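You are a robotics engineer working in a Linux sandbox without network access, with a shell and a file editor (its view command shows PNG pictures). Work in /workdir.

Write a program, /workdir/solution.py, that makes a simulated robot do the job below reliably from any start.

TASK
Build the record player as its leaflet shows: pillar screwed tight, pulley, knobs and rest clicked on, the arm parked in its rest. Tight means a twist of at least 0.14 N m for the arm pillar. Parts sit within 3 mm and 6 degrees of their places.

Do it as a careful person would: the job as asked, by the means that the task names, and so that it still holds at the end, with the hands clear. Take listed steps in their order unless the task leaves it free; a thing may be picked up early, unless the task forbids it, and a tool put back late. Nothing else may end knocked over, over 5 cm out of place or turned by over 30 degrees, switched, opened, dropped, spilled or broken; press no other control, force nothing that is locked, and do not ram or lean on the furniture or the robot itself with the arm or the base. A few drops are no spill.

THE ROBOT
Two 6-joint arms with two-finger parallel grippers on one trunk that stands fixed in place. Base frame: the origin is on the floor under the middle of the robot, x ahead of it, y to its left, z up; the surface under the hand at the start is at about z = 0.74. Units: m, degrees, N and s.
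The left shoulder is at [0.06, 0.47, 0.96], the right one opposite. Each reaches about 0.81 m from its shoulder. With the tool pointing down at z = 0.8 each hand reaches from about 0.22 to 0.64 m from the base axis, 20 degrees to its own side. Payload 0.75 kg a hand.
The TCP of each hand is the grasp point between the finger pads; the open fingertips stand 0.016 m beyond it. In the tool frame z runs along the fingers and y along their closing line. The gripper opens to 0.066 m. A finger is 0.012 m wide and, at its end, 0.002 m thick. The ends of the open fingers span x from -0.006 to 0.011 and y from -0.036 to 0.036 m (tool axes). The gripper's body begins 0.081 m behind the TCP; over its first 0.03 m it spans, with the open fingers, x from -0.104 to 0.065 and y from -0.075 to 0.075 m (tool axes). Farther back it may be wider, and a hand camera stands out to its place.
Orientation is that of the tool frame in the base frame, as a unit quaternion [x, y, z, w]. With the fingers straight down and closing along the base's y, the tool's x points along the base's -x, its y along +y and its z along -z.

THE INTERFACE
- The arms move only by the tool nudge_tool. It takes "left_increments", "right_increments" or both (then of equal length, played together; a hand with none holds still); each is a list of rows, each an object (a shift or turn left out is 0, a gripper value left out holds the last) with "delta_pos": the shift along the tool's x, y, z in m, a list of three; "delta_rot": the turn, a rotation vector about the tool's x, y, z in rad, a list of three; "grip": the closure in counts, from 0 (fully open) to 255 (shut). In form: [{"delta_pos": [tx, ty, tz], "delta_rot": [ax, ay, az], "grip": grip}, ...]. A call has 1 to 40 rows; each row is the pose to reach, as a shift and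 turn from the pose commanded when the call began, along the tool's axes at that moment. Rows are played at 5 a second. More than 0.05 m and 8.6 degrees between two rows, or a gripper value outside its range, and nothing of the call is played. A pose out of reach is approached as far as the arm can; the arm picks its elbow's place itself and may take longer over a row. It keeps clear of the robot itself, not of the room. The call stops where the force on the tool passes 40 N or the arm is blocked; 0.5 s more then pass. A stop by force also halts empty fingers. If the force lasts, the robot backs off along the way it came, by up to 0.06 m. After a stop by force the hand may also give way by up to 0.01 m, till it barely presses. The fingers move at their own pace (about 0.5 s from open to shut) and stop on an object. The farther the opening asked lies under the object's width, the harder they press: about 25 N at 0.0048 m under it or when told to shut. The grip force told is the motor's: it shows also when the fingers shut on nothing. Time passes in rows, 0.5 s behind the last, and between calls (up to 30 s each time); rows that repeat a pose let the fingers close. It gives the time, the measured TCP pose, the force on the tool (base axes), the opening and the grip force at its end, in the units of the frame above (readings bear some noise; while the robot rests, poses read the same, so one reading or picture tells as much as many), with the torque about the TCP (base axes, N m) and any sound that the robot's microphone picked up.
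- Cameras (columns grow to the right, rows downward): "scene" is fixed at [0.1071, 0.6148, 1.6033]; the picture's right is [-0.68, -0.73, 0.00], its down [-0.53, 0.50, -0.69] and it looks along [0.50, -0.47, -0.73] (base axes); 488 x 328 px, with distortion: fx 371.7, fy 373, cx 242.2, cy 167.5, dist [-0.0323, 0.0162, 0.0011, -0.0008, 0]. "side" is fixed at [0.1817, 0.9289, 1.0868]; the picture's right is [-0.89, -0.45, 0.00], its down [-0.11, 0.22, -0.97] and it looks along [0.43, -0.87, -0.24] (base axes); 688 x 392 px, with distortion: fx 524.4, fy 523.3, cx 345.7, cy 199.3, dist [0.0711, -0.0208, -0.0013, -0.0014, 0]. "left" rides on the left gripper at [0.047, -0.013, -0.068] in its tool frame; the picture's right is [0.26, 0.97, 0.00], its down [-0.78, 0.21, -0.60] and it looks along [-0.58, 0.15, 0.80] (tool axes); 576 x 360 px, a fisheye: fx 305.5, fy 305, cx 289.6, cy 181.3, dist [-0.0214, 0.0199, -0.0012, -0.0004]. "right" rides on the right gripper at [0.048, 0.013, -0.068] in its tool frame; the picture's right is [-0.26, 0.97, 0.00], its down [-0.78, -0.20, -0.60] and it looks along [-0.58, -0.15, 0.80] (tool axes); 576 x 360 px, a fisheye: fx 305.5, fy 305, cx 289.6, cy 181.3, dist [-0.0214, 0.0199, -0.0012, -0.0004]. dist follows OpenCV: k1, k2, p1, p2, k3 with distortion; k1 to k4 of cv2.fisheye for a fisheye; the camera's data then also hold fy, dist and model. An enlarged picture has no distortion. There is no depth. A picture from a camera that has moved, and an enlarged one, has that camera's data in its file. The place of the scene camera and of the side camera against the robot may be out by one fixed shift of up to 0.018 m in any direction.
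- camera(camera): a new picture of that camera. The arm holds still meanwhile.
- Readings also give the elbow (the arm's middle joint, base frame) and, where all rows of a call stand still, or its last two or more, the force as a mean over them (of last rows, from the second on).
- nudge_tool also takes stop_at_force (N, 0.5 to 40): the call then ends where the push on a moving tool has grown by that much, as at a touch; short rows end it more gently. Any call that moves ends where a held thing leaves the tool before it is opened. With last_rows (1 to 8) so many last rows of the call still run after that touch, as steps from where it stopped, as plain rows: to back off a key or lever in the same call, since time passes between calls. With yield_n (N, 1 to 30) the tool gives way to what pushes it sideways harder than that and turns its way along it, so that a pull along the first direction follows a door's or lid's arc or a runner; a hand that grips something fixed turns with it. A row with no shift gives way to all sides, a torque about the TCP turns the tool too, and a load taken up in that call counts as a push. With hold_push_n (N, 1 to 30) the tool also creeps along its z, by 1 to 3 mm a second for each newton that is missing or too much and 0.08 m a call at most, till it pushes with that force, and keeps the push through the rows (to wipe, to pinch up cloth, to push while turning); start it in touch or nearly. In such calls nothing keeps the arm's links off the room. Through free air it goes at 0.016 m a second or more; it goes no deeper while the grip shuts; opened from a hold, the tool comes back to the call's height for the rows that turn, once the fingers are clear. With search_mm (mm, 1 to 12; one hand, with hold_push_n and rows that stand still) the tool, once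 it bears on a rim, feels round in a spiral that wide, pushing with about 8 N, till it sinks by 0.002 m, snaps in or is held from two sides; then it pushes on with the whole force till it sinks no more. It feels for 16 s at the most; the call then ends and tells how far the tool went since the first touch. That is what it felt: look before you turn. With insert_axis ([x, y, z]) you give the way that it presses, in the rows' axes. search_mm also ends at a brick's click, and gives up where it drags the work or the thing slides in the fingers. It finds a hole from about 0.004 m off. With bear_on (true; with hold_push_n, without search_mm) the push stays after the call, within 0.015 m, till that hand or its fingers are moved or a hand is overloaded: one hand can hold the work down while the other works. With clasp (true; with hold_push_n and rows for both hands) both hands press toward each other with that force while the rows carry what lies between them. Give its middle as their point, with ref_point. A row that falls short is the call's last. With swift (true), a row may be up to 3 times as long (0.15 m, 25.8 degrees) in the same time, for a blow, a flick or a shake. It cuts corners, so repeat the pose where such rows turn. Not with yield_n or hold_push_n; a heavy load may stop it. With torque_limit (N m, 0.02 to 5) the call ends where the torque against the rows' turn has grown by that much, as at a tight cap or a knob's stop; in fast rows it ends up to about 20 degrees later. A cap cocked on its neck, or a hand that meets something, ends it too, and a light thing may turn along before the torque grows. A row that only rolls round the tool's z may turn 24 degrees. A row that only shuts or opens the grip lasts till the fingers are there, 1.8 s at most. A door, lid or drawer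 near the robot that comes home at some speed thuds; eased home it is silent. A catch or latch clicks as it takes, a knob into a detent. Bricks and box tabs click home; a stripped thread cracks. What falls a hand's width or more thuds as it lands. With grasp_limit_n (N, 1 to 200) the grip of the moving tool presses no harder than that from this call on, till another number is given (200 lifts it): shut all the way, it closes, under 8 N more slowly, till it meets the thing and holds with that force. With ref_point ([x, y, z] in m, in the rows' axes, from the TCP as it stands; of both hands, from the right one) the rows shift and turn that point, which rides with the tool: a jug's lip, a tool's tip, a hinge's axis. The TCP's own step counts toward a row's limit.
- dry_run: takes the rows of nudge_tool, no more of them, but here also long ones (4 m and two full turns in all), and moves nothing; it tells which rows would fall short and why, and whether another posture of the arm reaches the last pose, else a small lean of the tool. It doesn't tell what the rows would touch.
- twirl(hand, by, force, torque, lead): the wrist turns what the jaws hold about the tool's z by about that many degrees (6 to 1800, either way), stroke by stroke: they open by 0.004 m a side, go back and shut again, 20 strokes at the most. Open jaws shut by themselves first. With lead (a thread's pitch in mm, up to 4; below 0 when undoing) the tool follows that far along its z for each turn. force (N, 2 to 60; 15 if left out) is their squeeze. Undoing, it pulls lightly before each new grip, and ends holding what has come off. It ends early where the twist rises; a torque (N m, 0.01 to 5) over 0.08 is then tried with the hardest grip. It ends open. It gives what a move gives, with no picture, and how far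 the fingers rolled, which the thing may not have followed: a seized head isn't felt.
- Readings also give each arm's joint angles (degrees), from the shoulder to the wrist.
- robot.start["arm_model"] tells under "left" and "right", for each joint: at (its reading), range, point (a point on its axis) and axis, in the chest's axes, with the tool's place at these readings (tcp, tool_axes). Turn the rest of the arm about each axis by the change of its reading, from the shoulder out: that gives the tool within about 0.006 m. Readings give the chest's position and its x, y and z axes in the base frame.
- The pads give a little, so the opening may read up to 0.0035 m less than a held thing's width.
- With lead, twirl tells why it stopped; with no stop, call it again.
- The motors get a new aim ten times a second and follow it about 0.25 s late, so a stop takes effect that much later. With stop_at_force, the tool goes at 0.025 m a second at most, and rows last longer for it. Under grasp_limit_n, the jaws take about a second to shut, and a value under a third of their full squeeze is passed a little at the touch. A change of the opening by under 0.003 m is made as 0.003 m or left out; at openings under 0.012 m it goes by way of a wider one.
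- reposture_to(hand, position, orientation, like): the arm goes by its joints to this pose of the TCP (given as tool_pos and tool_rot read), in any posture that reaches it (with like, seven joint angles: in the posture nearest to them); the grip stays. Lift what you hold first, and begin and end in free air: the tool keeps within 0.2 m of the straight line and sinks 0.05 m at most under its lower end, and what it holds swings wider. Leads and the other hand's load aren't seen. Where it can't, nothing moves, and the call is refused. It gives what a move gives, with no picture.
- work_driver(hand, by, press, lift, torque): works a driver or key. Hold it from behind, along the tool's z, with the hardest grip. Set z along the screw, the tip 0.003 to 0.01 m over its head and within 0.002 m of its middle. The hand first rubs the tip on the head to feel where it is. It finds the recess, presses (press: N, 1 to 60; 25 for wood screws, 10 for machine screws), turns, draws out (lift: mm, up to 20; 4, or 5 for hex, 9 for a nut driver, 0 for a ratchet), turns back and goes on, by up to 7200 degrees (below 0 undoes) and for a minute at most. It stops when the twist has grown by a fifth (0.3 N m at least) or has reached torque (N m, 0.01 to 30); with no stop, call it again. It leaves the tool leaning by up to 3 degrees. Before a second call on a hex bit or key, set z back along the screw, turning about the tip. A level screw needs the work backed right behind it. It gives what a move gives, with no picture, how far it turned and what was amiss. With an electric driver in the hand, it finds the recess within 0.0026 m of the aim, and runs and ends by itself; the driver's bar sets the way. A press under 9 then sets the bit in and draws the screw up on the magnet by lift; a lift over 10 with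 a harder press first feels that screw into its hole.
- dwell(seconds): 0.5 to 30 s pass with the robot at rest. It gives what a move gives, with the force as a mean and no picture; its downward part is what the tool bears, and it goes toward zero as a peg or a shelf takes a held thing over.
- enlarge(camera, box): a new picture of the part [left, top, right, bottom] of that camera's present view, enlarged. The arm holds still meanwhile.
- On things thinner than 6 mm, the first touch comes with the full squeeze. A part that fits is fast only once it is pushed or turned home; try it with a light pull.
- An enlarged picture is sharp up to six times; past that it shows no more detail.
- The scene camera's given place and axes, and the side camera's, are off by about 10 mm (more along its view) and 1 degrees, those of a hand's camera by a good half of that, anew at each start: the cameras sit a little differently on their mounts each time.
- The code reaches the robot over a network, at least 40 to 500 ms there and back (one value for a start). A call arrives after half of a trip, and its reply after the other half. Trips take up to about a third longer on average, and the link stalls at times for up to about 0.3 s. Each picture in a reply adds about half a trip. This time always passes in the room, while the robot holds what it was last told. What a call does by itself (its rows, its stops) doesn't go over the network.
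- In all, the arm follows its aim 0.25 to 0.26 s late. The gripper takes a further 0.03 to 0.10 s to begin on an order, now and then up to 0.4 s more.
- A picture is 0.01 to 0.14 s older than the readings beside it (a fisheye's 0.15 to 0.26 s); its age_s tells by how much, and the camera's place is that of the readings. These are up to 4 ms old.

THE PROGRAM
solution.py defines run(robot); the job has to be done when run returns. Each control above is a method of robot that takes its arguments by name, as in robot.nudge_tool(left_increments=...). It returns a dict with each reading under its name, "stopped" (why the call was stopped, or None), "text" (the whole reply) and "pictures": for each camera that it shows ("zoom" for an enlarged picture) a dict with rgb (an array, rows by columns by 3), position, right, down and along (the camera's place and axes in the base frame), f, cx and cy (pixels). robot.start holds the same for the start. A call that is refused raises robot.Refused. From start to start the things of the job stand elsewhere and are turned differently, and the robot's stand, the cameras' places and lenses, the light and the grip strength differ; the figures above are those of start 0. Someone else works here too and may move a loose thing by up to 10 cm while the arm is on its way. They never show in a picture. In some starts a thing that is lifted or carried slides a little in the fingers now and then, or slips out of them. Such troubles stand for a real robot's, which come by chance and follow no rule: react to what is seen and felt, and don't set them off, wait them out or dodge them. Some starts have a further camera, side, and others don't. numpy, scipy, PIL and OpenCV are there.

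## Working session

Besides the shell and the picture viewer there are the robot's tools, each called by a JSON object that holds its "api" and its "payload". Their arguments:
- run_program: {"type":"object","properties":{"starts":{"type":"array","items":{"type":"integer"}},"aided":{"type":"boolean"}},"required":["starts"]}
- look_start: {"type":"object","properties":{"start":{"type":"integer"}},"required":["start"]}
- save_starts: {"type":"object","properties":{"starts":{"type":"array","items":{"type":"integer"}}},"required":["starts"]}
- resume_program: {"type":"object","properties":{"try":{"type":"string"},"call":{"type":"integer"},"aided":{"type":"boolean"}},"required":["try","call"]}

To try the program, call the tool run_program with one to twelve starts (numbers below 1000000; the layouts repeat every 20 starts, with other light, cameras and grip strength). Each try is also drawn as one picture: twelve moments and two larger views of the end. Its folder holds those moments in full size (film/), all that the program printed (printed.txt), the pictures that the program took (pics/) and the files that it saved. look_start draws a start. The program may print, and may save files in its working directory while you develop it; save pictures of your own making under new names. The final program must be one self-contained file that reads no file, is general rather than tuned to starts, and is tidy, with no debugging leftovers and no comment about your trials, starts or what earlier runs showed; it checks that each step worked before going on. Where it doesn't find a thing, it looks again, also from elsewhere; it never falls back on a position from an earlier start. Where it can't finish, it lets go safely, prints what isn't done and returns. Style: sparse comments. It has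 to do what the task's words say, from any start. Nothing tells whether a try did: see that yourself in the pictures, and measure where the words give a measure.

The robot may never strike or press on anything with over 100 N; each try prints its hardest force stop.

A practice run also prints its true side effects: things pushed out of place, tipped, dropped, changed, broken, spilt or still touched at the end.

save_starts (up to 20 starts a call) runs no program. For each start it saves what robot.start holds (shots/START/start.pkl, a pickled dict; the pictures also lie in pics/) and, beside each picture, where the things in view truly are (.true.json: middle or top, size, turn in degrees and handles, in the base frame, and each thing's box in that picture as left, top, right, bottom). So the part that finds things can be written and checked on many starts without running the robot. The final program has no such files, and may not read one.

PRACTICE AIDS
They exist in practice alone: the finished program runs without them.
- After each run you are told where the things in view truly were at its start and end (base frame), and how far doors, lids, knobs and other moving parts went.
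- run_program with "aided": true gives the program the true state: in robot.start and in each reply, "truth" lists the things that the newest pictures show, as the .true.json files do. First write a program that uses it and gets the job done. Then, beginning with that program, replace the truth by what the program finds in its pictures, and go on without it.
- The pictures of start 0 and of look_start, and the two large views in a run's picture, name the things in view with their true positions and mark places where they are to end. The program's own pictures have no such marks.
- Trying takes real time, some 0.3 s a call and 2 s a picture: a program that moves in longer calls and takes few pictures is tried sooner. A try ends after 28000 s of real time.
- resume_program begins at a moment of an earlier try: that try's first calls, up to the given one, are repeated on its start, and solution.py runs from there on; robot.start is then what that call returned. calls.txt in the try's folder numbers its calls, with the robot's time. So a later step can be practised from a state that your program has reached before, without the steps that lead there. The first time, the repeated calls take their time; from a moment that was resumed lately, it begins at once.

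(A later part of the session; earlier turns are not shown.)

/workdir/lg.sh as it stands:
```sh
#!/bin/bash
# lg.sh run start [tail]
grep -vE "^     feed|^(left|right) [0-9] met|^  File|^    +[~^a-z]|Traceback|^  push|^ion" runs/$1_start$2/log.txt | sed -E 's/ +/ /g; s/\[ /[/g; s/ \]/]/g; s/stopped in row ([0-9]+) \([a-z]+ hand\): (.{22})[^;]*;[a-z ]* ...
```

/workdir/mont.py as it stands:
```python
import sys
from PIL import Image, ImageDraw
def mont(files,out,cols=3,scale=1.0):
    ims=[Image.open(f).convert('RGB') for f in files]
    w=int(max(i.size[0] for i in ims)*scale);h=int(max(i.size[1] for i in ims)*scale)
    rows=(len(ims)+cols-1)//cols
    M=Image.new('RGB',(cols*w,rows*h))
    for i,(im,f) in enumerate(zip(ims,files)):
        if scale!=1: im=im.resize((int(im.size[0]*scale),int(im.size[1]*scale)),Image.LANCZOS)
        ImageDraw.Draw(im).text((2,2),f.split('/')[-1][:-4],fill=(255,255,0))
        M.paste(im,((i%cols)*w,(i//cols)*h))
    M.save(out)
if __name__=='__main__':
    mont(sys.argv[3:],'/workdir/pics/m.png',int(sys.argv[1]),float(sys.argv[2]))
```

{"api": "run_program", "payload": {"starts": [60,63,66,72,78,79], "aided": true}}

```text
start 60: the program ran to its end; ended at 2125 s after 996 calls; force stops 0; side effects: none; picture: runs/021_start60/film.png
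truly, at the start (base frame, m): player plinth middle [0.576, 0.053, 0.779], turned -174.0 degrees; idler wheel middle [0.507, 0.289, 0.755], turned 61.0 degrees; turntable platter middle [0.64, 0.3, 0.77], turned -90.0 degrees; tone arm middle [0.643, -0.248, 0.764], turned 100.0 degrees; balance weight middle [0.615, -0.31, 0.762], turned -90.0 degrees; pickup head middle [0.421, -0.281, 0.759], turned -164.0 degrees; motor pulley middle [0.452, 0.328, 0.757], turned 115.0 degrees; arm pillar middle [0.665, -0.347, 0.766], turned 151.0 degrees; arm rest middle [0.643, -0.398, 0.755], turned -90.0 degrees; control knob middle [0.462, 0.385, 0.758], turned -155.0 degrees; control knob middle [0.503, 0.463, 0.758], turned 14.0 degrees
truly, at the end (base frame, m): player plinth middle [0.464, 0.1, 0.778], turned -166.0 degrees; idler wheel middle [0.543, 0.072, 0.801], turned 30.0 degrees; turntable platter middle [0.502, 0.105, 0.814], turned -124.0 degrees; tone arm middle [0.643, -0.248, 0.764], turned 100.0 degrees; balance weight middle [0.615, -0.31, 0.762], turned -90.0 degrees; pickup head middle [0.42, -0.281, 0.759], turned -164.0 degrees; motor pulley middle [0.537, 0.097, 0.802], turned 104.0 degrees; arm pillar middle [0.398, 0.028, 0.806], turned -98.0 degrees; arm rest middle [0.292, 0.005, 0.763], turned -59.0 degrees; control knob middle [0.547, 0.199, 0.802], turned -171.0 degrees; control knob middle [0.416, 0.167, 0.799], turned -32.0 degrees
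pulley: the pulley is no longer there
arm rest: the arm rest is no longer there
arm rest: the arm rest is no longer there
arm rest: the arm rest is no longer there
arm rest: the arm rest is no longer there
arm rest: the arm rest is no longer there
arm rest: the arm rest is no longer there
arm rest: the arm rest is no longer there
arm rest: the arm rest is no longer there
arm rest: the arm rest is no longer there
the arm rest could not be fitted
Not fitted: arm rest, tone arm, balance weight, pickup head

start 63: the program ran to its end; ended at 1556 s after 836 calls; force stops 1, the hardest at 40 N; side effects: none; picture: runs/021_start63/film.png
truly, at the start (base frame, m): player plinth middle [0.538, -0.033, 0.779], turned -91.0 degrees; idler wheel middle [0.475, 0.151, 0.755], turned -97.0 degrees; turntable platter middle [0.632, 0.225, 0.77], turned -91.0 degrees; tone arm middle [0.461, -0.357, 0.76], turned 89.0 degrees; balance weight middle [0.596, -0.384, 0.762], turned -91.0 degrees; pickup head middle [0.697, -0.147, 0.759], turned 151.0 degrees; motor pulley middle [0.62, 0.345, 0.757], turned -109.0 degrees; arm pillar middle [0.622, -0.278, 0.766], turned 129.0 degrees; arm rest middle [0.582, -0.246, 0.757], turned -21.0 degrees; control knob middle [0.415, 0.064, 0.758], turned -51.0 degrees; control knob middle [0.435, 0.369, 0.758], turned -17.0 degrees; green work board middle [0.573, -0.034, 0.754], turned -91.0 degrees
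truly, at the end (base frame, m): player plinth middle [0.492, -0.048, 0.779], turned -99.0 degrees; idler wheel middle [0.549, 0.015, 0.8], turned -108.0 degrees; turntable platter middle [0.372, -0.018, 0.797], turned 130.0 degrees; tone arm middle [0.461, -0.358, 0.76], turned 89.0 degrees; balance weight middle [0.596, -0.385, 0.762], turned -91.0 degrees; pickup head middle [0.697, -0.148, 0.759], turned 151.0 degrees; motor pulley middle [0.524, 0.019, 0.802], turned 178.0 degrees; arm pillar middle [0.621, -0.279, 0.766], turned 129.0 degrees; arm rest middle [0.581, -0.247, 0.757], turned -122.0 degrees; control knob middle [0.433, 0.068, 0.802], turned -125.0 degrees; control knob middle [0.412, -0.066, 0.802], turned -128.0 degrees
knob: the knob is no longer there
platter: the plinth is not where it was
platter: stopped in row 5 (right hand): the arm was blocked; the commanded pose is now the measured one
platter: stopped in row 3 (left hand): the arm was blocked; the commanded pose is now the measured one
stopped in row 8 (left hand): the force on the tool passed its limit at 40 N (the readings are from after the stop); the commanded pose is now the measured one
platter: the platter is no longer there
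platter: the platter is not to be found
platter: the platter is not to be found
platter: the platter is no longer there
platter: the platter is not to be found
platter: the platter is not to be found
the platter could not be fitted
Not fitted: platter, pillar, arm rest, tone arm, balance weight, pickup head

start 66: the program ran to its end; ended at 1642 s after 842 calls; force stops 0; side effects: none; picture: runs/021_start66/film.png
truly, at the start (base frame, m): player plinth middle [0.411, 0.149, 0.777], turned -4.0 degrees; idler wheel middle [0.43, 0.543, 0.755], turned -5.0 degrees; turntable platter middle [0.59, 0.4, 0.77], turned -90.0 degrees; tone arm middle [0.693, 0.12, 0.756], turned 53.0 degrees; balance weight middle [0.565, -0.21, 0.762], turned -90.0 degrees; pickup head middle [0.476, -0.273, 0.759], turned 71.0 degrees; motor pulley middle [0.46, 0.438, 0.757], turned -145.0 degrees; arm pillar middle [0.59, -0.025, 0.766], turned 67.0 degrees; arm rest middle [0.631, -0.242, 0.757], turned -142.0 degrees; control knob middle [0.59, 0.565, 0.758], turned -125.0 degrees; control knob middle [0.36, 0.35, 0.751], turned 85.0 degrees; green work board middle [0.535, 0.14, 0.754], turned -90.0 degrees
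truly, at the end (base frame, m): player plinth middle [0.411, 0.149, 0.777], turned -3.0 degrees; idler wheel middle [0.343, 0.2, 0.797], turned -68.0 degrees; turntable platter middle [0.371, 0.157, 0.812], turned -137.0 degrees; tone arm middle [0.693, 0.12, 0.756], turned 53.0 degrees; balance weight middle [0.565, -0.21, 0.762], turned -90.0 degrees; pickup head middle [0.476, -0.273, 0.759], turned 71.0 degrees; motor pulley middle [0.341, 0.174, 0.798], turned 155.0 degrees; arm pillar middle [0.493, 0.2, 0.809], turned 26.0 degrees; arm rest middle [0.296, -0.005, 0.763], turned -32.0 degrees; control knob middle [0.301, 0.08, 0.797], turned 111.0 degrees; control knob middle [0.436, 0.072, 0.8], turned 148.0 degrees; green work board middle [0.535, 0.14, 0.754], turned -90.0 degrees
knob: the knob is no longer there
arm rest: the arm rest is no longer there
arm rest: the arm rest is no longer there
arm rest: the arm rest is no longer there
arm rest: the arm rest is not to be found
arm rest: the arm rest is no longer there
arm rest: the arm rest is no longer there
arm rest: the arm rest is no longer there
arm rest: the arm rest is no longer there
arm rest: the arm rest is no longer there
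the arm rest could not be fitted
Not fitted: arm rest, tone arm, balance weight, pickup head

start 72: the program ran to its end; ended at 2584 s after 1823 calls; force stops 0; side effects: none; picture: runs/021_start72/film.png
truly, at the start (base frame, m): player plinth middle [0.672, -0.129, 0.777], turned -5.0 degrees; idler wheel middle [0.415, 0.375, 0.753], turned 46.0 degrees; turntable platter middle [0.624, 0.193, 0.77], turned -96.0 degrees; tone arm middle [0.603, -0.299, 0.76], turned 73.0 degrees; balance weight middle [0.539, -0.412, 0.762], turned -96.0 degrees; pickup head middle [0.413, -0.283, 0.759], turned 64.0 degrees; motor pulley middle [0.521, 0.335, 0.757], turned 74.0 degrees; arm pillar middle [0.637, -0.408, 0.766], turned -28.0 degrees; arm rest middle [0.581, -0.46, 0.757], turned -41.0 degrees; control knob middle [0.435, 0.173, 0.758], turned -101.0 degrees; control knob middle [0.443, 0.299, 0.758], turned 179.0 degrees; green work board middle [0.543, -0.061, 0.754], turned -96.0 degrees
truly, at the end (base frame, m): player plinth middle [0.433, -0.124, 0.778], turned -16.0 degrees; idler wheel middle [0.366, 0.381, 0.755], turned 36.0 degrees; turntable platter middle [0.517, 0.147, 0.77], turned -112.0 degrees; tone arm middle [0.351, -0.331, 0.758], turned -23.0 degrees; balance weight middle [0.266, -0.411, 0.762], turned -112.0 degrees; pickup head middle [0.18, -0.252, 0.759], turned 48.0 degrees; motor pulley middle [0.371, -0.084, 0.803], turned 21.0 degrees; arm pillar middle [0.361, -0.433, 0.766], turned -44.0 degrees; arm rest middle [0.293, -0.469, 0.757], turned -106.0 degrees; control knob middle [0.33, 0.182, 0.758], turned -118.0 degrees; control knob middle [0.375, 0.3, 0.758], turned 162.0 degrees;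 green work board middle [0.365, -0.074, 0.754], turned -112.0 degrees
pulley: the grasp has missed
pulley: the pulley is no longer there
pulley: the pulley is not home
pulley: the pulley is not home
pulley: the pulley is not home
pulley: the pulley is no longer there
pulley: the pulley is no longer there
pulley: the pulley is not home
pulley: the pulley is not home
the pulley could not be fitted
Not fitted: pulley, idler wheel, knob, knob, platter, pillar, arm rest, tone arm, balance weight, pickup head

start 78: the program ran to its end; ended at 2211 s after 1277 calls; force stops 0; side effects: player weight was dropped, not set down; picture: runs/021_start78/film.png
truly, at the start (base frame, m): player plinth middle [0.505, -0.055, 0.779], turned -91.0 degrees; idler wheel middle [0.389, 0.418, 0.755], turned -159.0 degrees; turntable platter middle [0.586, 0.252, 0.77], turned -90.0 degrees; tone arm middle [0.508, -0.301, 0.76], turned 166.0 degrees; balance weight middle [0.561, -0.358, 0.762], turned -90.0 degrees; pickup head middle [0.524, -0.463, 0.756], turned -1.0 degrees; motor pulley middle [0.373, -0.077, 0.757], turned 96.0 degrees; arm pillar middle [0.371, 0.055, 0.766], turned -170.0 degrees; arm rest middle [0.561, -0.458, 0.747], turned -96.0 degrees; control knob middle [0.386, 0.187, 0.758], turned 147.0 degrees; control knob middle [0.435, 0.141, 0.758], turned -104.0 degrees; green work board middle [0.531, -0.008, 0.754], turned -90.0 degrees
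truly, at the end (base frame, m): player plinth middle [0.458, 0.015, 0.779], turned -88.0 degrees; idler wheel middle [0.502, 0.088, 0.8], turned -144.0 degrees; turntable platter middle [0.461, 0.056, 0.815], turned -125.0 degrees; tone arm middle [0.446, -0.068, 0.83], turned -81.0 degrees; balance weight middle [0.593, -0.066, 0.759], turned 131.0 degrees; pickup head middle [0.524, -0.463, 0.756], turned -1.0 degrees; motor pulley middle [0.476, 0.087, 0.802], turned 114.0 degrees; arm pillar middle [0.515, -0.063, 0.809], turned 48.0 degrees; arm rest middle [0.438, -0.065, 0.816], turned -88.0 degrees; control knob middle [0.379, 0.118, 0.802], turned 135.0 degrees; control knob middle [0.383, -0.017, 0.802], turned -113.0 degrees
knob: the knob is no longer there
pillar: the pillar is no longer there
pillar: the grasp has missed
stopped in row 7 (right hand): the held thing left the tool; the commanded pose is now the measured one
arm rest: the arm rest is no longer there
balance weight: the balance weight is not home
balance weight: there is no way to take the balance weight
balance weight: the place for the balance weight does not show
the arm does not get where it is sent
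balance weight: the balance weight is no longer there
balance weight: the plinth is not where it was
the arm does not get where it is sent
balance weight: the balance weight is no longer there
balance weight: the place for the balance weight does not show
the arm does not get where it is sent
balance weight: the balance weight is no longer there
balance weight: the balance weight is out of reach
the balance weight could not be fitted
Not fitted: balance weight, pickup head

start 79: the program ran to its end; ended at 311 s after 126 calls; force stops 0; side effects: none; picture: runs/021_start79/film.png
truly, at the start (base frame, m): player plinth middle [0.454, -0.078, 0.778], turned -178.0 degrees; idler wheel middle [0.585, 0.381, 0.755], turned -152.0 degrees; turntable platter middle [0.59, 0.25, 0.77], turned -90.0 degrees; tone arm middle [0.676, -0.38, 0.756], turned 130.0 degrees; balance weight middle [0.565, -0.36, 0.762], turned -90.0 degrees; pickup head middle [0.468, -0.242, 0.759], turned -87.0 degrees; motor pulley middle [0.376, 0.17, 0.757], turned -108.0 degrees; arm pillar middle [0.323, -0.23, 0.752], turned 106.0 degrees; arm rest middle [0.51, -0.235, 0.757], turned 86.0 degrees; control knob middle [0.454, 0.408, 0.758], turned -70.0 degrees; control knob middle [0.421, 0.291, 0.758], turned 59.0 degrees; green work board middle [0.535, -0.01, 0.754], turned -90.0 degrees
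truly, at the end (base frame, m): player plinth middle [0.454, -0.078, 0.778], turned -178.0 degrees; idler wheel middle [0.585, 0.381, 0.755], turned -152.0 degrees; turntable platter middle [0.59, 0.25, 0.77], turned -90.0 degrees; tone arm middle [0.676, -0.38, 0.756], turned 130.0 degrees; balance weight middle [0.565, -0.36, 0.762], turned -90.0 degrees; pickup head middle [0.468, -0.242, 0.759], turned -87.0 degrees; motor pulley middle [0.293, -0.003, 0.747], turned -84.0 degrees; arm pillar middle [0.323, -0.23, 0.752], turned 106.0 degrees; arm rest middle [0.51, -0.235, 0.757], turned 82.0 degrees; control knob middle [0.454, 0.408, 0.758], turned -70.0 degrees; control knob middle [0.421, 0.291, 0.758], turned 59.0 degrees
pulley: the pulley is out of reach
pulley: the pulley is out of reach
pulley: the pulley is out of reach
pulley: the pulley is out of reach
pulley: the pulley is out of reach
pulley: the pulley is out of reach
pulley: the pulley is out of reach
pulley: the pulley is out of reach
pulley: the pulley is out of reach
the pulley could not be fitted
Not fitted: pulley, idler wheel, knob, knob, platter, pillar, arm rest, tone arm, balance weight, pickup head
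```

```bash
cd /workdir && ./lg.sh 021 60 400 | grep -vE "^(brown|red|brass|black|pale) |^ found|^ fed|^ stirred|^at grasp|^plinth met|^held|^pregr|CK (picked|entered|drawn)" | head -75 | cut -c1-150
```

```text
find plinth met 0.72 [14.9 36.4 -2.6] [2.1 5.5 -179.3] 0
find plinth met 0.69 [-16. -15.5 3.2] [1.8 3. 1.7] 1
 resync [7.8 10.5 19.] [-1.5 1.9 -0.5]
plinth [580.5 47.9 793.9] [0.5 -0.2 -174.3] board [590.6 32.6 749.9] [0. -0. -90.5] [array([1.2, -0.2, -0. , -4.5, -1.4, 2.9]), array([-1.9, -0.3, -0.
== CK surveyed call 46 t 108 cpu 57
PULL 0 gain 34.6 [30.1 -75.8 7.] left [-113.7 51.9] 19 deg [] 
find plinth met 0.72 [-0.6 0.5 -0.3] [0.2 -0.1 -0.] 12
drawn STOP r12 the held thing left th asked [-67.5 19.9 2.8] got [-59.4 4.5 4.5] F [1. -0.9 0.5] w 0.0 59
find plinth met 0.74 [-21.9 6.3 0.5] [-0.1 0.1 -4.3] 14
PULL 0 gain 22.2 [30.1 -75.8 7.] left [-91.3 40.9] 14 deg [] 
find plinth met 0.76 [-0.6 0. -0.1] [0. -0. -0.] 15
drawn STOP r9 the held thing left th asked [-66.7 18.7 3.6] got [-50.9 3.1 4.8] F [0.9 -0.8 -0.3] w 0.0 79
find plinth met 0.75 [-21.3 9.4 -0.2] [-0. -0.1 -4.6] 17
PULL 0 gain 16.5 [-39.8 5. 11.] left [-68. 34.3] 8 deg [] 
find plinth met 0.75 [-0.1 0.4 0.1] [0.1 0. -0.] 18
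drawn STOP r11 the held thing left th asked [-59.6 34.2 2.2] got [-46.1 17.5 0.8] F [0.3 -0.4 1.2] w 0.0 99
find plinth met 0.73 [-27.5 12.8 -0.7] [0.1 -0. -1.6] 20
PULL 0 gain 10.6 [-39.8 5. 11.] left [-138.6 -4.4] 7 deg [] 
find plinth met 0.76 [-0.2 0.3 0.5] [-0. -0.1 -0.] 21
drawn STOP r15 the held thing left th asked [-69.6 0.8 -0.1] got [-82.1 -17.4 0.3] F [0.7 -0.4 0.9] w 0.0 119
find plinth met 0.75 [-53.1 -0.6 -0.6] [0. 0.2 0.1] 23
PULL 0 gain 2.5 [80.3 55. 7.] left [-22.2 11.6] -9 deg [] 
find plinth met 0.76 [-0.4 0.2 0.3] [0.1 -0.1 -0.] 24
drawn None asked [-34.5 20.4 2.2] got [-38.1 23.9 -3.9] F [7.3 -4.6 -5.6] w 0.0073 139
find plinth met 0.76 [-3.1 4.3 -2.2] [0.3 1.4 -2.8] 26
locate pulley 0.07 [-11.9 -0.3 -0.8] [0.1 10.8 0.] [27, 28]
!! TROUBLE pulley the pulley is no longer there call 148 _eyes.py", line 202, in locate
== CK trouble call 148 t 295 cpu 67
find plinth met 0.79 [0.2 -0. -0.1] [-0. -0. -0.] 29
locate pulley 0.92 [-3.2 1.3 3.] [0. 2.6 0.] [31, 32]
plan pulley left goal cost 0.0 0.3 0.0 w14/22 tilt 8 9
aim met 0.85 [0.2 -0.2 0.1] [-0.1 0.2 0.1] [0. -0. -0.] [37, 38]
== CK STEP 0 pulley call 197 t 381 cpu 71
locate idler wheel 0.90 [-2.9 1.3 1.3] [-1.2 3.5 0.] [39, 40]
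plan idler wheel left goal cost 0.3 0.3 0.0 w36/44 tilt 15 16
aim met 0.85 [-0.3 -0.2 0.2] [0.3 0.2 0.1] [0.1 0. 0.1] [45, 46]
locate idler wheel 0.89 [-0.3 0.6 1.] [0.2 -0.2 -0.] [47, 48]
SEAT idler wheel [-70.4 45.5 4.9] [0.6 -1.1 0.9] 0.2 deg
== CK STEP 1 idler wheel call 242 t 453 cpu 76
locate knob 0.89 [-1.7 0.9 0.2] [-0.4 -1.6 0.] [50, 51]
plan knob left goal cost 0.0 0.0 0.0 w22/30 tilt 1 2
aim met 0.82 [0.2 -0.1 0.] [-0.1 0.1 0.1] [0. -0. -0.] [56, 57]
== CK STEP 2 knob call 286 t 521 cpu 80
locate knob 0.88 [-2.4 0.2 0.9] [0.6 -1.8 -0.] [58, 59]
plan knob left goal cost 0.0 0.0 0.0 w22/30 tilt 1 2
aim met 0.79 [0. 0.2 -0.2] [-0. -0.2 -0.1] [0.1 0. -0.] [64, 65]
== CK STEP 3 knob call 331 t 590 cpu 83
locate platter 0.86 [-1.7 0.6 0.6] [0.1 0.2 0.] [66, 67]
plan platter left goal cost 0.2 0.1 0.0 w38/46 tilt 8 9
aim met 0.78 [0.6 0.3 -0.5] [-0.6 -0.1 -0.5] [-0. -0. 0.] [72, 73]
 resync [6. -4.2 21.5] [0.5 2.4 0.5]
locate platter 0.83 [-0.2 -0.4 0.5] [-0.3 -0.2 -0.] [74, 75]
SEAT platter [-40. 5.5 2.4] [-0.2 0.5 -0.6] 0.2 deg
== CK STEP 4 platter call 382 t 668 cpu 89
locate pillar 0.81 [0.5 -4. 3.6] [-1.9 2.5 119.5] [77, 78]
plan pillar right goal cost 0.3 0.3 0.0 w22/30 tilt 8 9
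aim met 0.66 [-0.1 0.4 -0.5] [0. -0.4 -0.5] [-0. 0. -0.] [83, 84]
 stroke h 4.5 10 140 [-0.1 0.3 0.] [-0.3 0.3 0.] T [-0.05 0.06 -0.01] F [2.5 4.2 0.7] w 0.0208 414
 stroke h 1.9 150 0 [-1.8 -1.6 0.3] [0.4 0.4 -0.1] T [0.35 -0.04 0.09] F [-4.4 -8.6 -1.2] w 0.0208 415
 stroke h 1.9 0 150 [0.1 0.4 -0.] [-0.1 -0.1 0.] T [0. -0.04 0.04] F [1.4 3.2 0.7] w 0.0197 424
 stroke h 1.6 90 60 [1.1 -1.1 -0.2] [-0.1 0.1 0.] T [0.1 0.1 0.04] F [-2.3 -4.6 -0.6] w 0.0197 425
 stroke h 1.2 150 0 [-0.2 -1.4 0.] [0.2 0.3 -0.] T [0.13 0.09 0.08] F [-5.6 -8.5 0.7] w 0.0197 426
 stroke h 1.2 0 150 [-0.1 0.4 0.] [-0.1 0.2 0.] T [0.28 -0.23 0.02] F [-3.4 -4.2 -0.8] w 0.0208 435
 stroke h 0.5 90 60 [0.3 -1.2 -0.1] [-0. 0.2 0.] T [0.05 0.21 0.01] F [-1.2 -0.7 0.7] w 0.0208 436
 stroke h 0.2 150 0 [-0.9 -1.1 0.1] [0.6 0.4 -0.1] T [0.23 0. 0.06] F [-5.6 -9.8 1.9] w 0.0208 437
 stroke h 0.2 0 150 [0.1 -0.1 -0.] [0. -0.1 -0.] T [-0.19 0.14 0.04] F [2.1 4.4 -0.7] w 0.0205 446
 stroke h -0.1 90 60 [1.1 -0.6 -0.2] [0. 0.1 -0.] T [0.03 0.08 0.03] F [-1.7 -1.9 -0.1] w 0.0205 447
 stroke h -0.5 150 0 [0.4 -0.9 -0.1] [0.4 0.3 -0.1] T [0.22 -0.16 0.06] F [-4.6 -7.3 -0.4] w 0.0205 448
 stroke h -0.5 0 150 [-0.1 -0.1 0.] [-0. 0.1 0.] T [0.21 -0.11 -0.05] F [-5.2 -8.5 0.2] w 0.0197 457
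 stroke h -0.7 90 60 [0.7 -0.8 -0.1] [-0.1 0.1 0.] T [0.13 0.03 0.06] F [-1.8 -3.1 -1.8] w 0.0197 458
 stroke h -0.9 150 0 [0.3 -0.6 -0.1] [0.2 0.2 -0.] T [0.26 0.02 0.07] F [-5.3 -7.4 -0.2] w 0.0194 459
 stroke h -0.9 0 150 [0. -0.6 -0.] [-0.1 -0.1 0.] T [-0.13 0.02 -0.01] F [2.5 3.9 0.9] w 0.0208 468
 stroke h -1.0 90 60 [0.9 -0.4 -0.2] [-0. 0. 0.] T [0.01 0.05 0.02] F [-0.9 -2. 0.] w 0.0208 469
 stroke h -1.4 150 0 [0.6 -0.6 -0.1] [0.3 0.3 -0.] T [0.25 0. 0.06] F [-5. -8.1 0.2] w 0.0205 470
 stroke h -1.4 0 150 [0. 0.2 -0.] [-0.1 -0. 0.] T [0.17 -0.1 -0.06] F [-1.8 -2.7 -0.4] w 0.0208 478
```

```bash
cd /workdir && ./lg.sh 021 60 900 | grep -vE "^ fed|^ stirred|^at grasp|^plinth met|^held|^pregr|CK (picked|entered|drawn|trouble)|^find pl" | sed -n '/stroke h -1.4 0 150/,$p' | head -32 | cut -c1-150; ./lg.sh 021 66 900 | grep -E "stroke|stop|SEAT|rest" | head -34 | cut -c1-130
```

```text
 stroke h -1.4 0 150 [0. 0.2 -0.] [-0.1 -0. 0.] T [0.17 -0.1 -0.06] F [-1.8 -2.7 -0.4] w 0.0208 478
 stroke h -1.6 90 60 [1.3 -0.6 -0.2] [-0. 0. 0.] T [0.12 0.12 0.06] F [-2.2 -4.4 -0.2] w 0.0208 479
 stroke h -2.1 150 0 [0.7 -0.9 -0.1] [0.3 0.3 -0.] T [0.22 -0.05 0.06] F [-5.3 -9.9 0.7] w 0.0208 480
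 stroke h -2.1 0 150 [-0.1 0.2 0.] [-0.1 0.2 0.] T [0.04 0.01 -0.03] F [0.6 -2.1 0.8] w 0.0203 489
 stop STOP r12 the torque grew by the by 26.9
 stroke h -2.0 30 120 [0.6 0.2 -0.1] [0. -0.1 -0.] T [-0.07 0.02 -0.05] F [2. 0.9 -6.8] w 0.0203 491
 stop STOP r3 the torque grew by the by 4.4
locate pillar 0.76 [0.1 -1. 0.8] [-0.2 0.7 -0.] [85, 86]
SEAT pillar [80.2 54.6 -0.9] [-0.1 -0.4 -0.9] 0.4 deg
== CK STEP 5 pillar call 501 t 933 cpu 96
locate arm rest 0.80 [3.8 -4.3 -0.3] [-18. -21.2 -3.1] [88, 89]
plan arm rest right stage [0.295 0. 0.74] z0 cost 2.1 1.1 1.6 w14/26 tilt 28 45
== CK staged call 535 t 997 cpu 100
locate arm rest 0.57 [0.5 -0.2 0.7] [0.5 0.2 -178.7] [93, 94]
!! TROUBLE arm rest the arm rest is no longer there call 540 _eyes.py", line 202, in locate
black []
black [('rest', np.float32(0.54), 2)]
black [('rest', np.float32(0.54), 2), ('rest', np.float32(0.45), 1), ('rest', np.float32(0.44), 1), ('rest', np.float32(0.4), 1)]
black [('rest', np.float32(0.54), 2), ('rest', np.float32(0.44), 1), ('rest', np.float32(0.43), 1)]
black [('rest', np.float32(0.66), 1), ('rest', np.float32(0.43), 1)]
 found arm rest [296.3 0.2 760.9] tilt 178 0.66 102
locate arm rest 0.57 [-0.2 1.2 45.9] [126.5 -127.1 1.6] [103, 104]
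!! TROUBLE arm rest the arm rest is no longer there call 614 _eyes.py", line 202, in locate
black []
black [('rest', np.float32(0.54), 2)]
black [('rest', np.float32(0.54), 2), ('rest', np.float32(0.43), 1)]
black [('rest', np.float32(0.54), 2), ('rest', np.float32(0.44), 2), ('rest', np.float32(0.43), 1)]
black [('rest', np.float32(0.64), 1), ('rest', np.float32(0.54), 1)]
 found arm rest [296.6 -0.7 765.4] tilt 1 0.64 111
locate arm rest 0.60 [1.7 3.6 -4.3] [-0.2 -1.4 89.9] [112, 113]
!! TROUBLE arm rest the arm rest is no longer there call 685 _eyes.py", line 202, in locate
 resync [5.5 -14.4 16.3] [1.6 0.7 -0.1]
black [('rest', np.float32(0.87), 2), ('llar', np.float32(0.66), 2), ('rest', np.float32(0.63), 2), ('rest', np.float32(0.48), 1),
 found arm rest [638.3 -226.9 753.9] tilt 91 0.87 9
SEAT idler wheel [-72.1 46.9 4.4] [-1.1 0.3 0.4] 0.2 deg
SEAT platter [-39.9 5.1 2.1] [-0.1 0.1 -0.9] 0.0 deg
 stroke h 8.0 10 310 [-0.6 1. 0.] [-0. 0. 0.] T [0.03 0. 0.] F [-2.1 1.1 1.4] w 0.0207 409
 stroke h 9.9 320 0 [1.3 0.9 -0.] [-0.2 0.3 0.] T [0. 0.02 0.02] F [-0.9 -0.1 0.4] w 0.0207 410
 stroke h 9.9 0 320 [0.1 0.6 -0.] [-0. -0.1 0.] T [-0.02 -0.23 0.03] F [-2.1 1.3 0.5] w 0.0203 418
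 stroke h 8.9 320 0 [-0.5 1. 0.] [-0.1 -0.2 0.] T [0.03 -0.2 0.] F [-1.9 2. -3.3] w 0.0203 420
 stroke h 8.9 0 320 [0.2 0.5 -0.] [-0.2 -0.3 0.] T [-0.04 -0.17 0.05] F [-1.6 0.2 -0.2] w 0.0195 428
 stroke h 8.1 320 0 [-0.4 0.9 -0.] [-0.1 -0.2 0.] T [0.01 0.05 0.05] F [-3.1 1. -0.9] w 0.0195 430
 stroke h 8.1 0 320 [-0.1 0.6 0.] [-0. 0.2 0.] T [-0.1 -0.09 -0.02] F [0.1 -0.3 -0.6] w 0.0195 438
 stroke h 7.2 320 0 [-0.2 0.7 -0.] [-0.1 -0.1 0.] T [0.03 0.09 0.06] F [-1.9 1.1 1.1] w 0.0195 440
 stroke h 7.2 0 320 [0.1 0.4 -0.] [0.1 -0.2 -0.] T [0. 0.07 -0.03] F [1.2 -1.3 3.3] w 0.0199 449
 stop STOP r16 the torque grew by the by 119.0
 stroke h 8.1 120 200 [0. -0.1 0.] [0.4 0.4 -0.] T [0.1 -0.21 -0.21] F [2.3 -1.1 -6.9] w 0.0195 451
 stop STOP r3 the torque grew by the by 5.1
SEAT pillar [80.7 55.1 -0.2] [0.4 0.1 -0.2] 1.0 deg
locate arm rest 0.04 [-2.3 -1.3 -0.] [-13.5 -4.7 -2.2] [83, 84]
!! TROUBLE arm rest the arm rest is no longer there call 466 _eyes.py", line 202, in locate
black [('rest', np.float32(0.83), 2), ('rest', np.float32(0.45), 1), ('rest', np.float32(0.44), 1)]
 found arm rest [675. -168.4 754.8] tilt 91 0.83 86
locate arm rest 0.86 [-0.8 0.2 0.8] [-0.3 -1.6 -0.4] [87, 88]
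plan arm rest right stage [0.295 0. 0.74] z0 cost 1.7 1.0 1.5 w14/22 tilt 44 45
locate arm rest 0.59 [2.2 1.9 1.7] [-0.2 0.4 0.2] [92, 93]
!! TROUBLE arm rest the arm rest is no longer there call 511 _eyes.py", line 202, in locate
black [('rest', np.float32(0.48), 1)]
black [('rest', np.float32(0.59), 2), ('rest', np.float32(0.5), 1)]
 found arm rest [295.1 1.5 763.1] tilt 2 0.59 95
locate arm rest 0.60 [0.8 2.7 0.2] [1.4 0.2 1.1] [96, 97]
!! TROUBLE arm rest the arm rest is no longer there call 529 _eyes.py", line 202, in locate
black [('rest', np.float32(0.47), 1)]
black [('rest', np.float32(0.58), 2), ('rest', np.float32(0.5), 2)]
black [('rest', np.float32(0.58), 2), ('rest', np.float32(0.5), 2), ('rest', np.float32(0.48), 2)]
black [('rest', np.float32(0.58), 2), ('rest', np.float32(0.5), 2), ('rest', np.float32(0.48), 2), ('rest', np.float32(0.42), 2)]
```

```bash
cd /workdir && python mont.py 6 0.42 runs/021_start60/v_0{91,92,93,94}.jpg runs/021_start66/v_0{92,93}.jpg; ./lg.sh 021 78 1500 | grep -vE "^ stirred|^at grasp|^plinth met|^pregr|CK (picked|entered|drawn|trouble)|^find pl|^black|^brass" | sed -n '/STEP 6/,$p' | head -42 | cut -c1-150
```

```text
== CK STEP 6 arm rest call 794 t 1399 cpu 162
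locate tone arm 0.79 [0.1 -1.3 -3.] [0.4 0.4 -0.1] [131, 132]
plan tone arm right goal cost 0.2 0.0 0.0 w22/30 tilt 10 1
held met 0.90 [-0.4 -0.3 0.3] [0.6 0.3 -0.3] w 0.0205 134
held met 0.86 [0.1 0.1 -0.1] [0.2 0.1 0.1] w 0.0205 135
aim met 0.82 [0.3 0. -0.3] [-0.1 0.2 -0.2] [-0. 0. 0.] [137, 138]
 fed left 8.2 side [-0.5 1. -0.] ang 0.3 F [4.9 2.7 -0.7] T [-0.06 0.07 -0.02] w 0.0205 heard: snap 825
locate tone arm 0.72 [-0.7 0.7 -1.] [0.2 1.3 -0.] [139, 140]
SEAT tone arm [80.6 56.2 30.5] [0.3 1.2 -1.5] 1.1 deg
== CK STEP 7 tone arm call 839 t 1460 cpu 175
locate balance weight 0.91 [0.4 7.7 1.2] [-0.1 -0.7 -180.] [142, 143]
plan balance weight right goal cost 0.0 0.0 0.0 w23/31 tilt 2 1
held met 0.84 [-0.1 0.1 0.8] [0. 0.3 0.1] w 0.0225 145
held met 0.82 [-0. -0. 0.1] [-0. 0.2 -0.3] w 0.0225 146
aim met 0.84 [-0.2 0.5 -0.2] [-0.3 -0.3 -0.1] [-0.2 -0. 0.3] [148, 149]
 resync [-5.6 0.8 -41.4] [-1.9 -2.9 0.2]
 fed left 19.6 side [-0.1 -1.4 4.5] ang 5.1 F [-3.5 -2.3 -1.7] T [0.06 -0.07 0.] w 0.0225 871
 fed left 24.9 side [0.7 8.2 13.4] ang 4.9 F [-2.3 -0.7 -1.5] T [0.05 -0.03 0.] w 0.0225 873
 fed left 24.6 side [-0.3 -3.5 -3.] ang 2.3 F [6. 3. -0.4] T [0. 0.09 0.] w 0.0225 880
 fed left 29.7 side [0.2 1.9 3.3] ang 2.2 F [10. 3.4 3.2] T [-0.08 0.05 -0.02] w 0.0225 887
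 resync [7.6 -3.8 32.] [1.8 2.6 -0.2]
held met 0.83 [0.1 0. -0.2] [0. 2. 0.1] w 0.0225 150
aim met 0.80 [-1. 0.4 0.5] [-0.4 -1.1 0.7] [-0.2 -0. -0.1] [152, 153]
 fed left 28.7 side [-0. -0.5 2.2] ang 2.5 F [10.4 5.8 -1.3] T [-0.03 0.05 -0.01] w 0.0225 906
 fed left 26.6 side [-0.1 -0.5 -2.4] ang 1.9 F [9.3 4.1 -0.1] T [-0.05 0.06 0.01] w 0.0225 917
 fed left 29.0 side [-0.1 -1.7 0.9] ang 1.5 F [8.8 4.8 -1.9] T [-0.08 0.03 0.03] w 0.0225 924
 fed left 25.0 side [0. 0.4 0.5] ang 2.4 F [8.1 3.2 -0.9] T [0. -0.02 0.03] w 0.0225 935
locate balance weight 0.66 [-6.4 61.8 46.2] [-82.5 -0.5 -159.5] [154, 155]
SEAT balance weight [-5.6 55. -54.6] [-5.6 44. -63.8] 55.0 deg
!! TROUBLE balance weight the balance weight is not home call 951 rc/k_fit.py", line 191, in fit
locate balance weight 0.88 [4.1 -16.4 11.8] [-88.2 -22.9 -24.9] [158, 159]
!! TROUBLE balance weight there is no way to take the balance weight call 957 h_bench.py", line 141, in plan
PULL 8 gain 21.0 [-39.8 5. 33.] right [1.6 79.7] 2 deg [] 
drawn None asked [0.1 70.3 0.2] got [12.9 58. -0.1] F [-5.9 -16.8 0.8] w 0.0375 973
PULL 8 gain 24.9 [-39.8 5. 33.] left [-12.9 25.6] 3 deg [] 
drawn None asked [-15.7 26. 1.5] got [-18.6 20.2 5.3] F [10.5 -16. -3.] w 0.037 1000
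PULL 8 gain 3.4 [-39.8 5. 33.] left [-4.4 8.6] 1 deg [] 
drawn None asked [-5. 8. 0.4] got [-3.9 6. 1.7] F [11.7 -15.5 -2.8] w 0.0375 1019
locate balance weight 0.89 [-1.6 -0.3 -1.4] [0.9 -0.3 0.] [174, 175]
plan balance weight right stage [0.501 -0.337 0.76] z90 cost 1.0 0.6 3.8 w23/31 tilt 46 45
held met 0.78 [0.4 0.1 1.1] [0.1 2.1 -0.] w 0.0227 177
held met 0.78 [0.1 -0. -0.3] [-0.6 0.2 0.7] w 0.0227 178
```

View /workdir/pics/m.png

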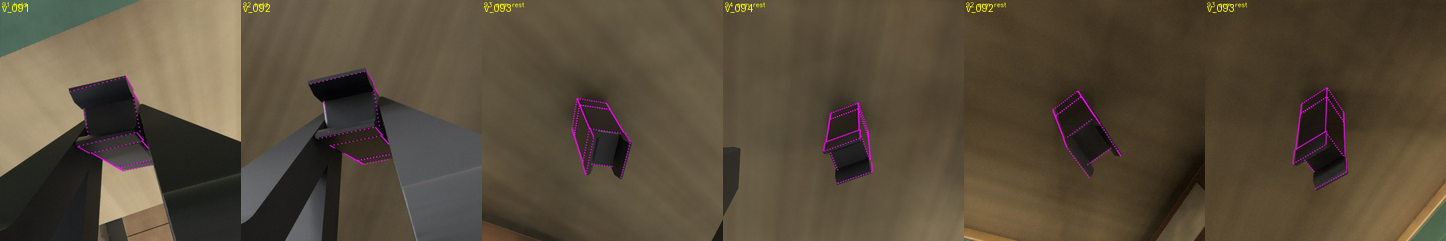

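```bash
cd /workdir && cat dev/tx.py; python dev/tx.py 021_start78 862 874 | cut -c1-420
```

```text
import sys,re
run,a,b=sys.argv[1],int(sys.argv[2]),int(sys.argv[3]); side=sys.argv[4] if len(sys.argv)>4 else None
for blk in open(f'/workdir/runs/{run}/texts.txt').read().split('--- ')[1:]:
    ls=blk.strip().split('\n'); n=int(ls[0].split()[0])
    if not a<=n<=b: continue
    s=side or ('right' if 'right' in ls[0] else 'left'); d={l.split(':')[0]:l.split(':',1)[1].strip() for l in ls[1:] if ':' in l}
    extra=[l for l in ls[1:] if not re.match(r'(left_|right_|chest|t:|truth|(left|right) joints allow)',l)]
    print(re.sub(r"_increments|'|nudge_tool",'',ls[0])[:60],d.get('t'),*[d.get(s+'_'+k,'') for k in('tool_pos','joint angles','force','width')],' '.join(extra)[:200])
862 enlarge {camera: right, box: [265, 0, 425, 160]} None     2.81 times; it has an f, cx and cy of its own
863 enlarge {camera: right, box: [118, 0, 458, 310]} None     1.29 times; it has an f, cx and cy of its own
864 enlarge {camera: right, box: [218, 63, 363, 208]} None     3.68 times; it has an f, cx and cy of its own
865  {right: 6} 1500.7 [0.5794, -0.1447, 0.8947] [31.2, 63.6, 0.0, 16.3, 2.6, 93.7, 38.6] [-10.7, -6.3, 3.4] 0.0225 
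866  {right: 6} 1502.6 [0.5757, -0.1434, 0.8674] [31.6, 64.3, 0.0, 20.0, 2.5, 91.2, 38.6] [-18.4, -12.0, 4.4] 0.0225 
867  {right: 3} 1503.8 [0.5715, -0.1443, 0.8424] [31.6, 65.7, 0.0, 21.9, 2.8, 89.9, 38.6] [-12.9, -8.3, 4.8] 0.0225 
868  {right: 3} 1505.2 [0.5696, -0.142, 0.8812] [31.8, 64.0, 0.0, 17.8, 2.8, 94.4, 39.1] [-12.6, -7.4, 6.9] 0.0225 
869  {right: 7} 1507.0 [0.5605, -0.1478, 0.824] [31.9, 66.1, 0.0, 24.6, 2.7, 90.2, 39.3] [-20.2, -12.2, 4.6] 0.0225 right hand out of reach, approached as far as the arm can: row 6 (row 6: joint 2 at its end (1 is at the shoulder); short by 0.007 m and 1.0 degrees)
870  {right: 6} 1508.9 [0.5557, -0.152, 0.8201] [31.7, 66.3, 0.0, 25.0, 2.8, 91.5, 39.4] [-5.9, -4.5, -0.6] 0.0225 
871  {right: 4} 1510.3 [0.55, -0.1405, 0.8428] [32.9, 65.4, 0.0, 22.5, 3.1, 94.2, 39.8] [-3.5, -2.3, -1.7] 0.0225 
872  {right: 9} 1512.8 [0.557, -0.1415, 0.8191] [32.4, 64.5, 0.0, 28.7, 3.1, 86.9, 38.8] [2.1, 2.3, 10.1] 0.0225 
873  {right: 5} 1514.4 [0.5546, -0.1507, 0.8339] [31.9, 63.7, 0.0, 27.5, 2.8, 90.7, 39.4] [-2.3, -0.7, -1.5] 0.0225 
874  {right: 5} 1516.0 [0.5637, -0.146, 0.8295] [31.8, 64.1, 0.0, 27.5, 2.8, 87.5, 39.3] [-6.4, -4.0, -0.4] 0.0225 
```

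```bash
cd /workdir && F="^ stirred|^at grasp|^pregr|CK (picked|entered|drawn|trouble)|^black|^brass|^brown|^red|^pale"; ./lg.sh 021 63 1500 | grep -vE "$F" | sed -n '/STEP 3/,$p' | head -22 | cut -c1-150; echo; ./lg.sh 021 72 2500 | grep -E "PULL|drawn [SN]|TROUB|SEAT|^ fed" | head -24 | cut -c1-150; echo;  ./lg.sh 021 78 1500 | grep -vE "$F|^find|^plinth" | sed -n '/STEP 4/,/STEP 5/p' | grep -vE "^ stroke h" | head -30 | cut -c1-140
```

```text
== CK STEP 3 knob call 400 t 670 cpu 89
locate platter 0.86 [-2.7 -1.3 -0.2] [-0.2 0.1 0.] [76, 77]
plan platter left goal cost 0.2 0.6 0.0 w38/46 tilt 23 23
held met 0.83 [0.1 -0.8 0.6] [-0.3 -0. 0.1] w 0.0372 79
 resync [18.6 -3.7 24.9] [0.6 2.7 0.1]
 resync [-11. 1.5 -18.9] [-0.5 -1.5 0.5]
held met 0.81 [0.1 -0.1 -0.2] [0.1 0.1 -0.] w 0.0372 80
plinth met 0.37 [0.4 -0.6 -0.6] [-0.1 -0. -0.] [81]
!! TROUBLE platter the plinth is not where it was call 428 src/k_fit.py", line 36, in aim
find plinth met 0.70 [-0.2 -0.7 1.2] [-0. -0. -0.] 82
locate platter 0.83 [1.6 1.9 0.6] [0.2 0.7 0.] [83, 84]
plan platter right goal cost 0.2 0.6 0.0 w38/46 tilt 23 22
locate platter 0.78 [0.3 -0.3 0.2] [-0.2 -0.1 0.] [85, 86]
plan platter right goal cost 0.2 0.6 0.0 w38/46 tilt 23 22
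held met 0.84 [-0.4 -0.3 0.] [0. 0.4 -0.1] w 0.0372 88
!! TROUBLE platter stopped in row 5 (right hand): the arm was blocked; the commanded pose is now the measured one call 465 e_room.py", line 29, in ens
find plinth met 0.61 [0.5 0.8 -0.3] [-0.1 -0.2 -0.1] 89
locate platter 0.82 [0. -0.2 -1.1] [0.1 1.1 -164.6] [90, 91]
plan platter left goal cost 0.2 0.6 0.0 w38/46 tilt 22 23
held met 0.85 [0.1 -0.8 0.3] [-0.4 -1.4 0.3] w 0.037 93
held met 0.81 [0.1 -0.1 -0.1] [0.1 0. -0.] w 0.037 94
plinth met 0.44 [-0.6 0. -0.8] [0.1 0.1 -0.] [95]

PULL 0 gain 46.0 [-39.8 5. 11.] right [-259.3 4.3] 6 deg [] climbs
drawn STOP r17 the held thing left th asked [-68.9 -0.7 -0.1] got [-81.5 24. 9.9] F [0.1 -0.4 -0.5] w 0.0 65
PULL 0 gain 30.3 [-39.8 5. 11.] right [-209.9 1.1] 2 deg [] climbs
drawn STOP r8 the held thing left th asked [-69.9 -0.8 1.4] got [-42.5 21.8 8.6] F [-1.1 -1.2 0.2] w 0.0 85
PULL 0 gain 30.4 [-39.8 5. 11.] right [-209.9 1.1] 2 deg [] climbs
drawn STOP r8 the held thing left th asked [-68.9 0.3 0.4] got [-41.8 21.6 7.1] F [-1.4 -1. -0.1] w 0.0 104
PULL 0 gain 30.3 [-39.8 5. 11.] right [-209.9 1.1] 2 deg [] climbs
drawn STOP r8 the held thing left th asked [-70.1 -1.2 -1.] got [-45. 21.4 5.9] F [-0.6 0. -0.7] w 0.0 123
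PULL 0 gain 30.4 [-39.8 5. 11.] right [-209.9 1.2] 2 deg [] climbs
drawn STOP r8 the held thing left th asked [-71.7 -2.2 -1.2] got [-44.1 21.6 6.3] F [-0.2 -0.6 -0.3] w 0.0 141
PULL 0 gain 30.6 [-39.8 5. 11.] right [-209.9 1.3] 2 deg [] climbs
drawn STOP r8 the held thing left th asked [-69.5 -0.3 -0.7] got [-43.6 21.6 8.] F [-0.8 -0.7 -0.9] w 0.0 160
PULL 0 gain 30.3 [-39.8 5. 11.] right [-209.9 1.4] 2 deg [] climbs
drawn STOP r8 the held thing left th asked [-69.9 -1.1 -1.1] got [-45.3 23.5 6.4] F [-0.9 -0.8 -0.5] w 0.0 179
PULL 0 gain 30.5 [-39.8 5. 11.] right [-209.9 1.5] 2 deg [] climbs
drawn STOP r8 the held thing left th asked [-69.7 -0.7 1.3] got [-44.1 21.8 9.4] F [-0.5 -1.1 0.2] w 0.0 198
PULL 0 gain 30.4 [-39.8 5. 11.] right [-209.9 1.6] 2 deg [] climbs
drawn STOP r8 the held thing left th asked [-69.4 -0.4 1.1] got [-43.1 21.5 9.1] F [-0.3 -0.6 -0.1] w 0.0 218
PULL 0 gain 30.4 [-39.8 5. 11.] right [-209.9 1.6] 2 deg [] climbs
drawn STOP r8 the held thing left th asked [-70.1 -0.7 0.9] got [-43.3 22.2 9.5] F [-1. -1.4 -0.3] w 0.0 237
!! TROUBLE pulley the grasp has missed call 295 _hands.py", line 29, in clench
PULL 0 gain 29.8 [-39.8 5. 11.] right [-209.9 1.7] 2 deg [] climbs
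drawn STOP r8 the held thing left th asked [-67.9 0.4 2.4] got [-40.5 24.1 11.2] F [-1.3 -1.8 -0.7] w 0.0 314
PULL 0 gain 29.8 [-39.8 5. 11.] right [-209.9 1.7] 2 deg [] climbs

== CK STEP 4 platter call 346 t 579 cpu 93
PULL 5 gain 3.9 [80.3 55. 7.] right [-11.5 -5.4] -4 deg [] 
drawn None asked [-17.7 -10.2 2.5] got [-19.7 -14.8 -0.7] F [9.8 5.8 -5.7] w 0.0073 361
locate pillar 0.49 [-14.7 -8.6 48.8] [-1. -174.7 29.1] [73, 74]
!! TROUBLE pillar the pillar is no longer there call 371 _eyes.py", line 202, in locate
 found pillar [315.3 47.9 762.4] tilt 37 0.62 76
locate pillar 0.78 [-8.5 4.8 0.3] [56.2 46.1 16.7] [77, 78]
plan pillar right stage [0.396 -0.285 0.764] z98 cost 0.1 0.1 7.6 w22/30 tilt 2 1
locate pillar 0.76 [-0. -0.2 -0.5] [-0.4 0. -0.] [79, 80]
plan pillar right stage [0.396 -0.285 0.764] z98 cost 0.1 0.1 7.6 w22/30 tilt 2 1
held met 0.78 [-0.6 -0.2 -0.1] [-0.1 -0.2 -0.8] w 0.0195 82
held met 0.79 [-0.2 -0.1 0.2] [-0.1 0.5 -0.7] w 0.0195 83
== CK staged call 433 t 754 cpu 114
locate pillar 0.78 [-0.4 1. 1.2] [-1.5 0.4 -179.9] [84, 85]
plan pillar right stage [0.43 -0.345 0.749] z0 cost 1.1 1.4 1.5 w22/30 tilt 45 53
held met 0.87 [-0.8 -0.2 -0.7] [0.2 0.6 -0.2] w 0.0195 87
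held met 0.85 [-0. -0. 0.] [-0.1 -0.1 0.1] w 0.0195 88
== CK staged call 462 t 799 cpu 118
locate pillar 0.79 [0.1 -0.1 -1.4] [-0.6 0.2 -0.] [89, 90]
plan pillar right goal cost 0.0 0.0 0.0 w22/30 tilt 0 1
held met 0.78 [-0.4 -0.2 0.7] [0.2 -0.2 0.3] w 0.0195 92
held met 0.77 [-0.7 -0.2 0.6] [-0. 1.4 0.2] w 0.0195 93
aim met 0.74 [0.1 0.2 -1.1] [-0.2 0.1 -1.1] [-0. -0. 0.] [95, 96]
 fed left 7.9 side [-0. -0.2 -0.] ang 0.2 F [-0.2 0. 0.5] T [-0.1 0.04 0.02] w 0.0195 495
!! TROUBLE pillar the grasp has missed call 535 _hands.py", line 29, in clench
locate pillar 0.75 [8.4 -2.3 -22.4] [0.8 1.6 -48.] [99, 100]
plan pillar right goal cost 0.0 0.0 0.0 w22/30 tilt 0 1
 stop STOP r16 the torque grew by the by 44.1
 stop STOP r3 the torque grew by the by 2.4
locate pillar 0.76 [1. 0.7 -0.3] [0.9 -0.9 0.] [102, 103]
```

```bash
cd /workdir && python dev/tx.py 021_start63 461 466 | cut -c1-330; grep -n "TROUBLE" runs/021_start63/log.txt | cut -c1-140 | head -5; python dev/tx.py 021_start72 64 65 | cut -c1-300; grep -A30 "^--- 65 " runs/021_start72/texts.txt | grep -E "stopped|heard" | head; ls runs/021_start72/film | head -20
```

```text
461  {right: 1} 781.2 [0.3086, 0.1379, 0.788] [66.1, 58.6, 0.0, 50.4, 7.8, 45.7, -9.4] [-2.3, -4.6, 1.6] 0.0372 
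462  {right: 1} 782.1 [0.3086, 0.138, 0.788] [66.1, 58.7, 0.0, 50.3, 7.8, 45.7, -9.4] [-2.6, -5.7, 2.4] 0.0372 
463  {right: 11} 784.9 [0.3073, 0.1345, 0.8045] [66.1, 57.1, 0.0, 49.7, 7.2, 49.4, -8.8] [1.1, 2.0, -4.9] 0.0372 
464 enlarge {camera: right, box: [116, 0, 474, 358]} None     1.20 times; it has an f, cx and cy of its own
465  {right: 10} 786.9 [0.3108, 0.1031, 0.7928] [65.2, 55.9, 0.0, 52.8, 4.6, 54.1, -3.2] [-1.6, -2.7, -2.6] 0.0374 stops so far: 1 stopped in row 5 (right hand): the arm was blocked; the commanded pose is now the measured one
466  {right: 9} 789.4 [0.3035, 0.141, 0.807] [66.6, 58.3, 0.0, 46.8, 7.2, 51.0, -8.4] [-0.5, 0.4, -2.4] 0.0372 stops so far: 1
191:!! TROUBLE knob the knob is no longer there call 273 _eyes.py", line 202, in locate
304:!! TROUBLE platter the plinth is not where it was call 428 src/k_fit.py", line 36, in aim
329:!! TROUBLE platter stopped in row 5 (right hand): the arm was blocked; the commanded pose is now the measured one call 465 e_room.py", l
359:!! TROUBLE platter stopped in row 3 (left hand): the arm was blocked; the commanded pose is now the measured one call 509 e_room.py", li
365:!! TROUBLE platter the platter is no longer there call 524 _eyes.py", line 202, in locate
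64  {right: 1} 153.7 [0.626, -0.1169, 0.8191] [32.8, 54.3, 0.0, 54.7, -4.6, 39.3, 10.6] [-4.5, -2.3, -0.8] 0.0162 
65  {right: 17} 158.3 [0.5439, -0.0927, 0.8291] [39.1, 42.3, 0.0, 76.0, -6.9, 30.7, 14.4] [0.1, -0.4, -0.5] 0.0 stopped in row 17 (right hand): the held thing left the tool; the commanded pose is now the measured one
stopped in row 17 (right hand): the held thing left the tool; the commanded pose is now the measured one
00_0s.png
01_51s.png
02_158s.png
03_247s.png
04_382s.png
05_586s.png
06_895s.png
07_1104s.png
08_1361s.png
09_1674s.png
10_2170s.png
11_2584s.png
```

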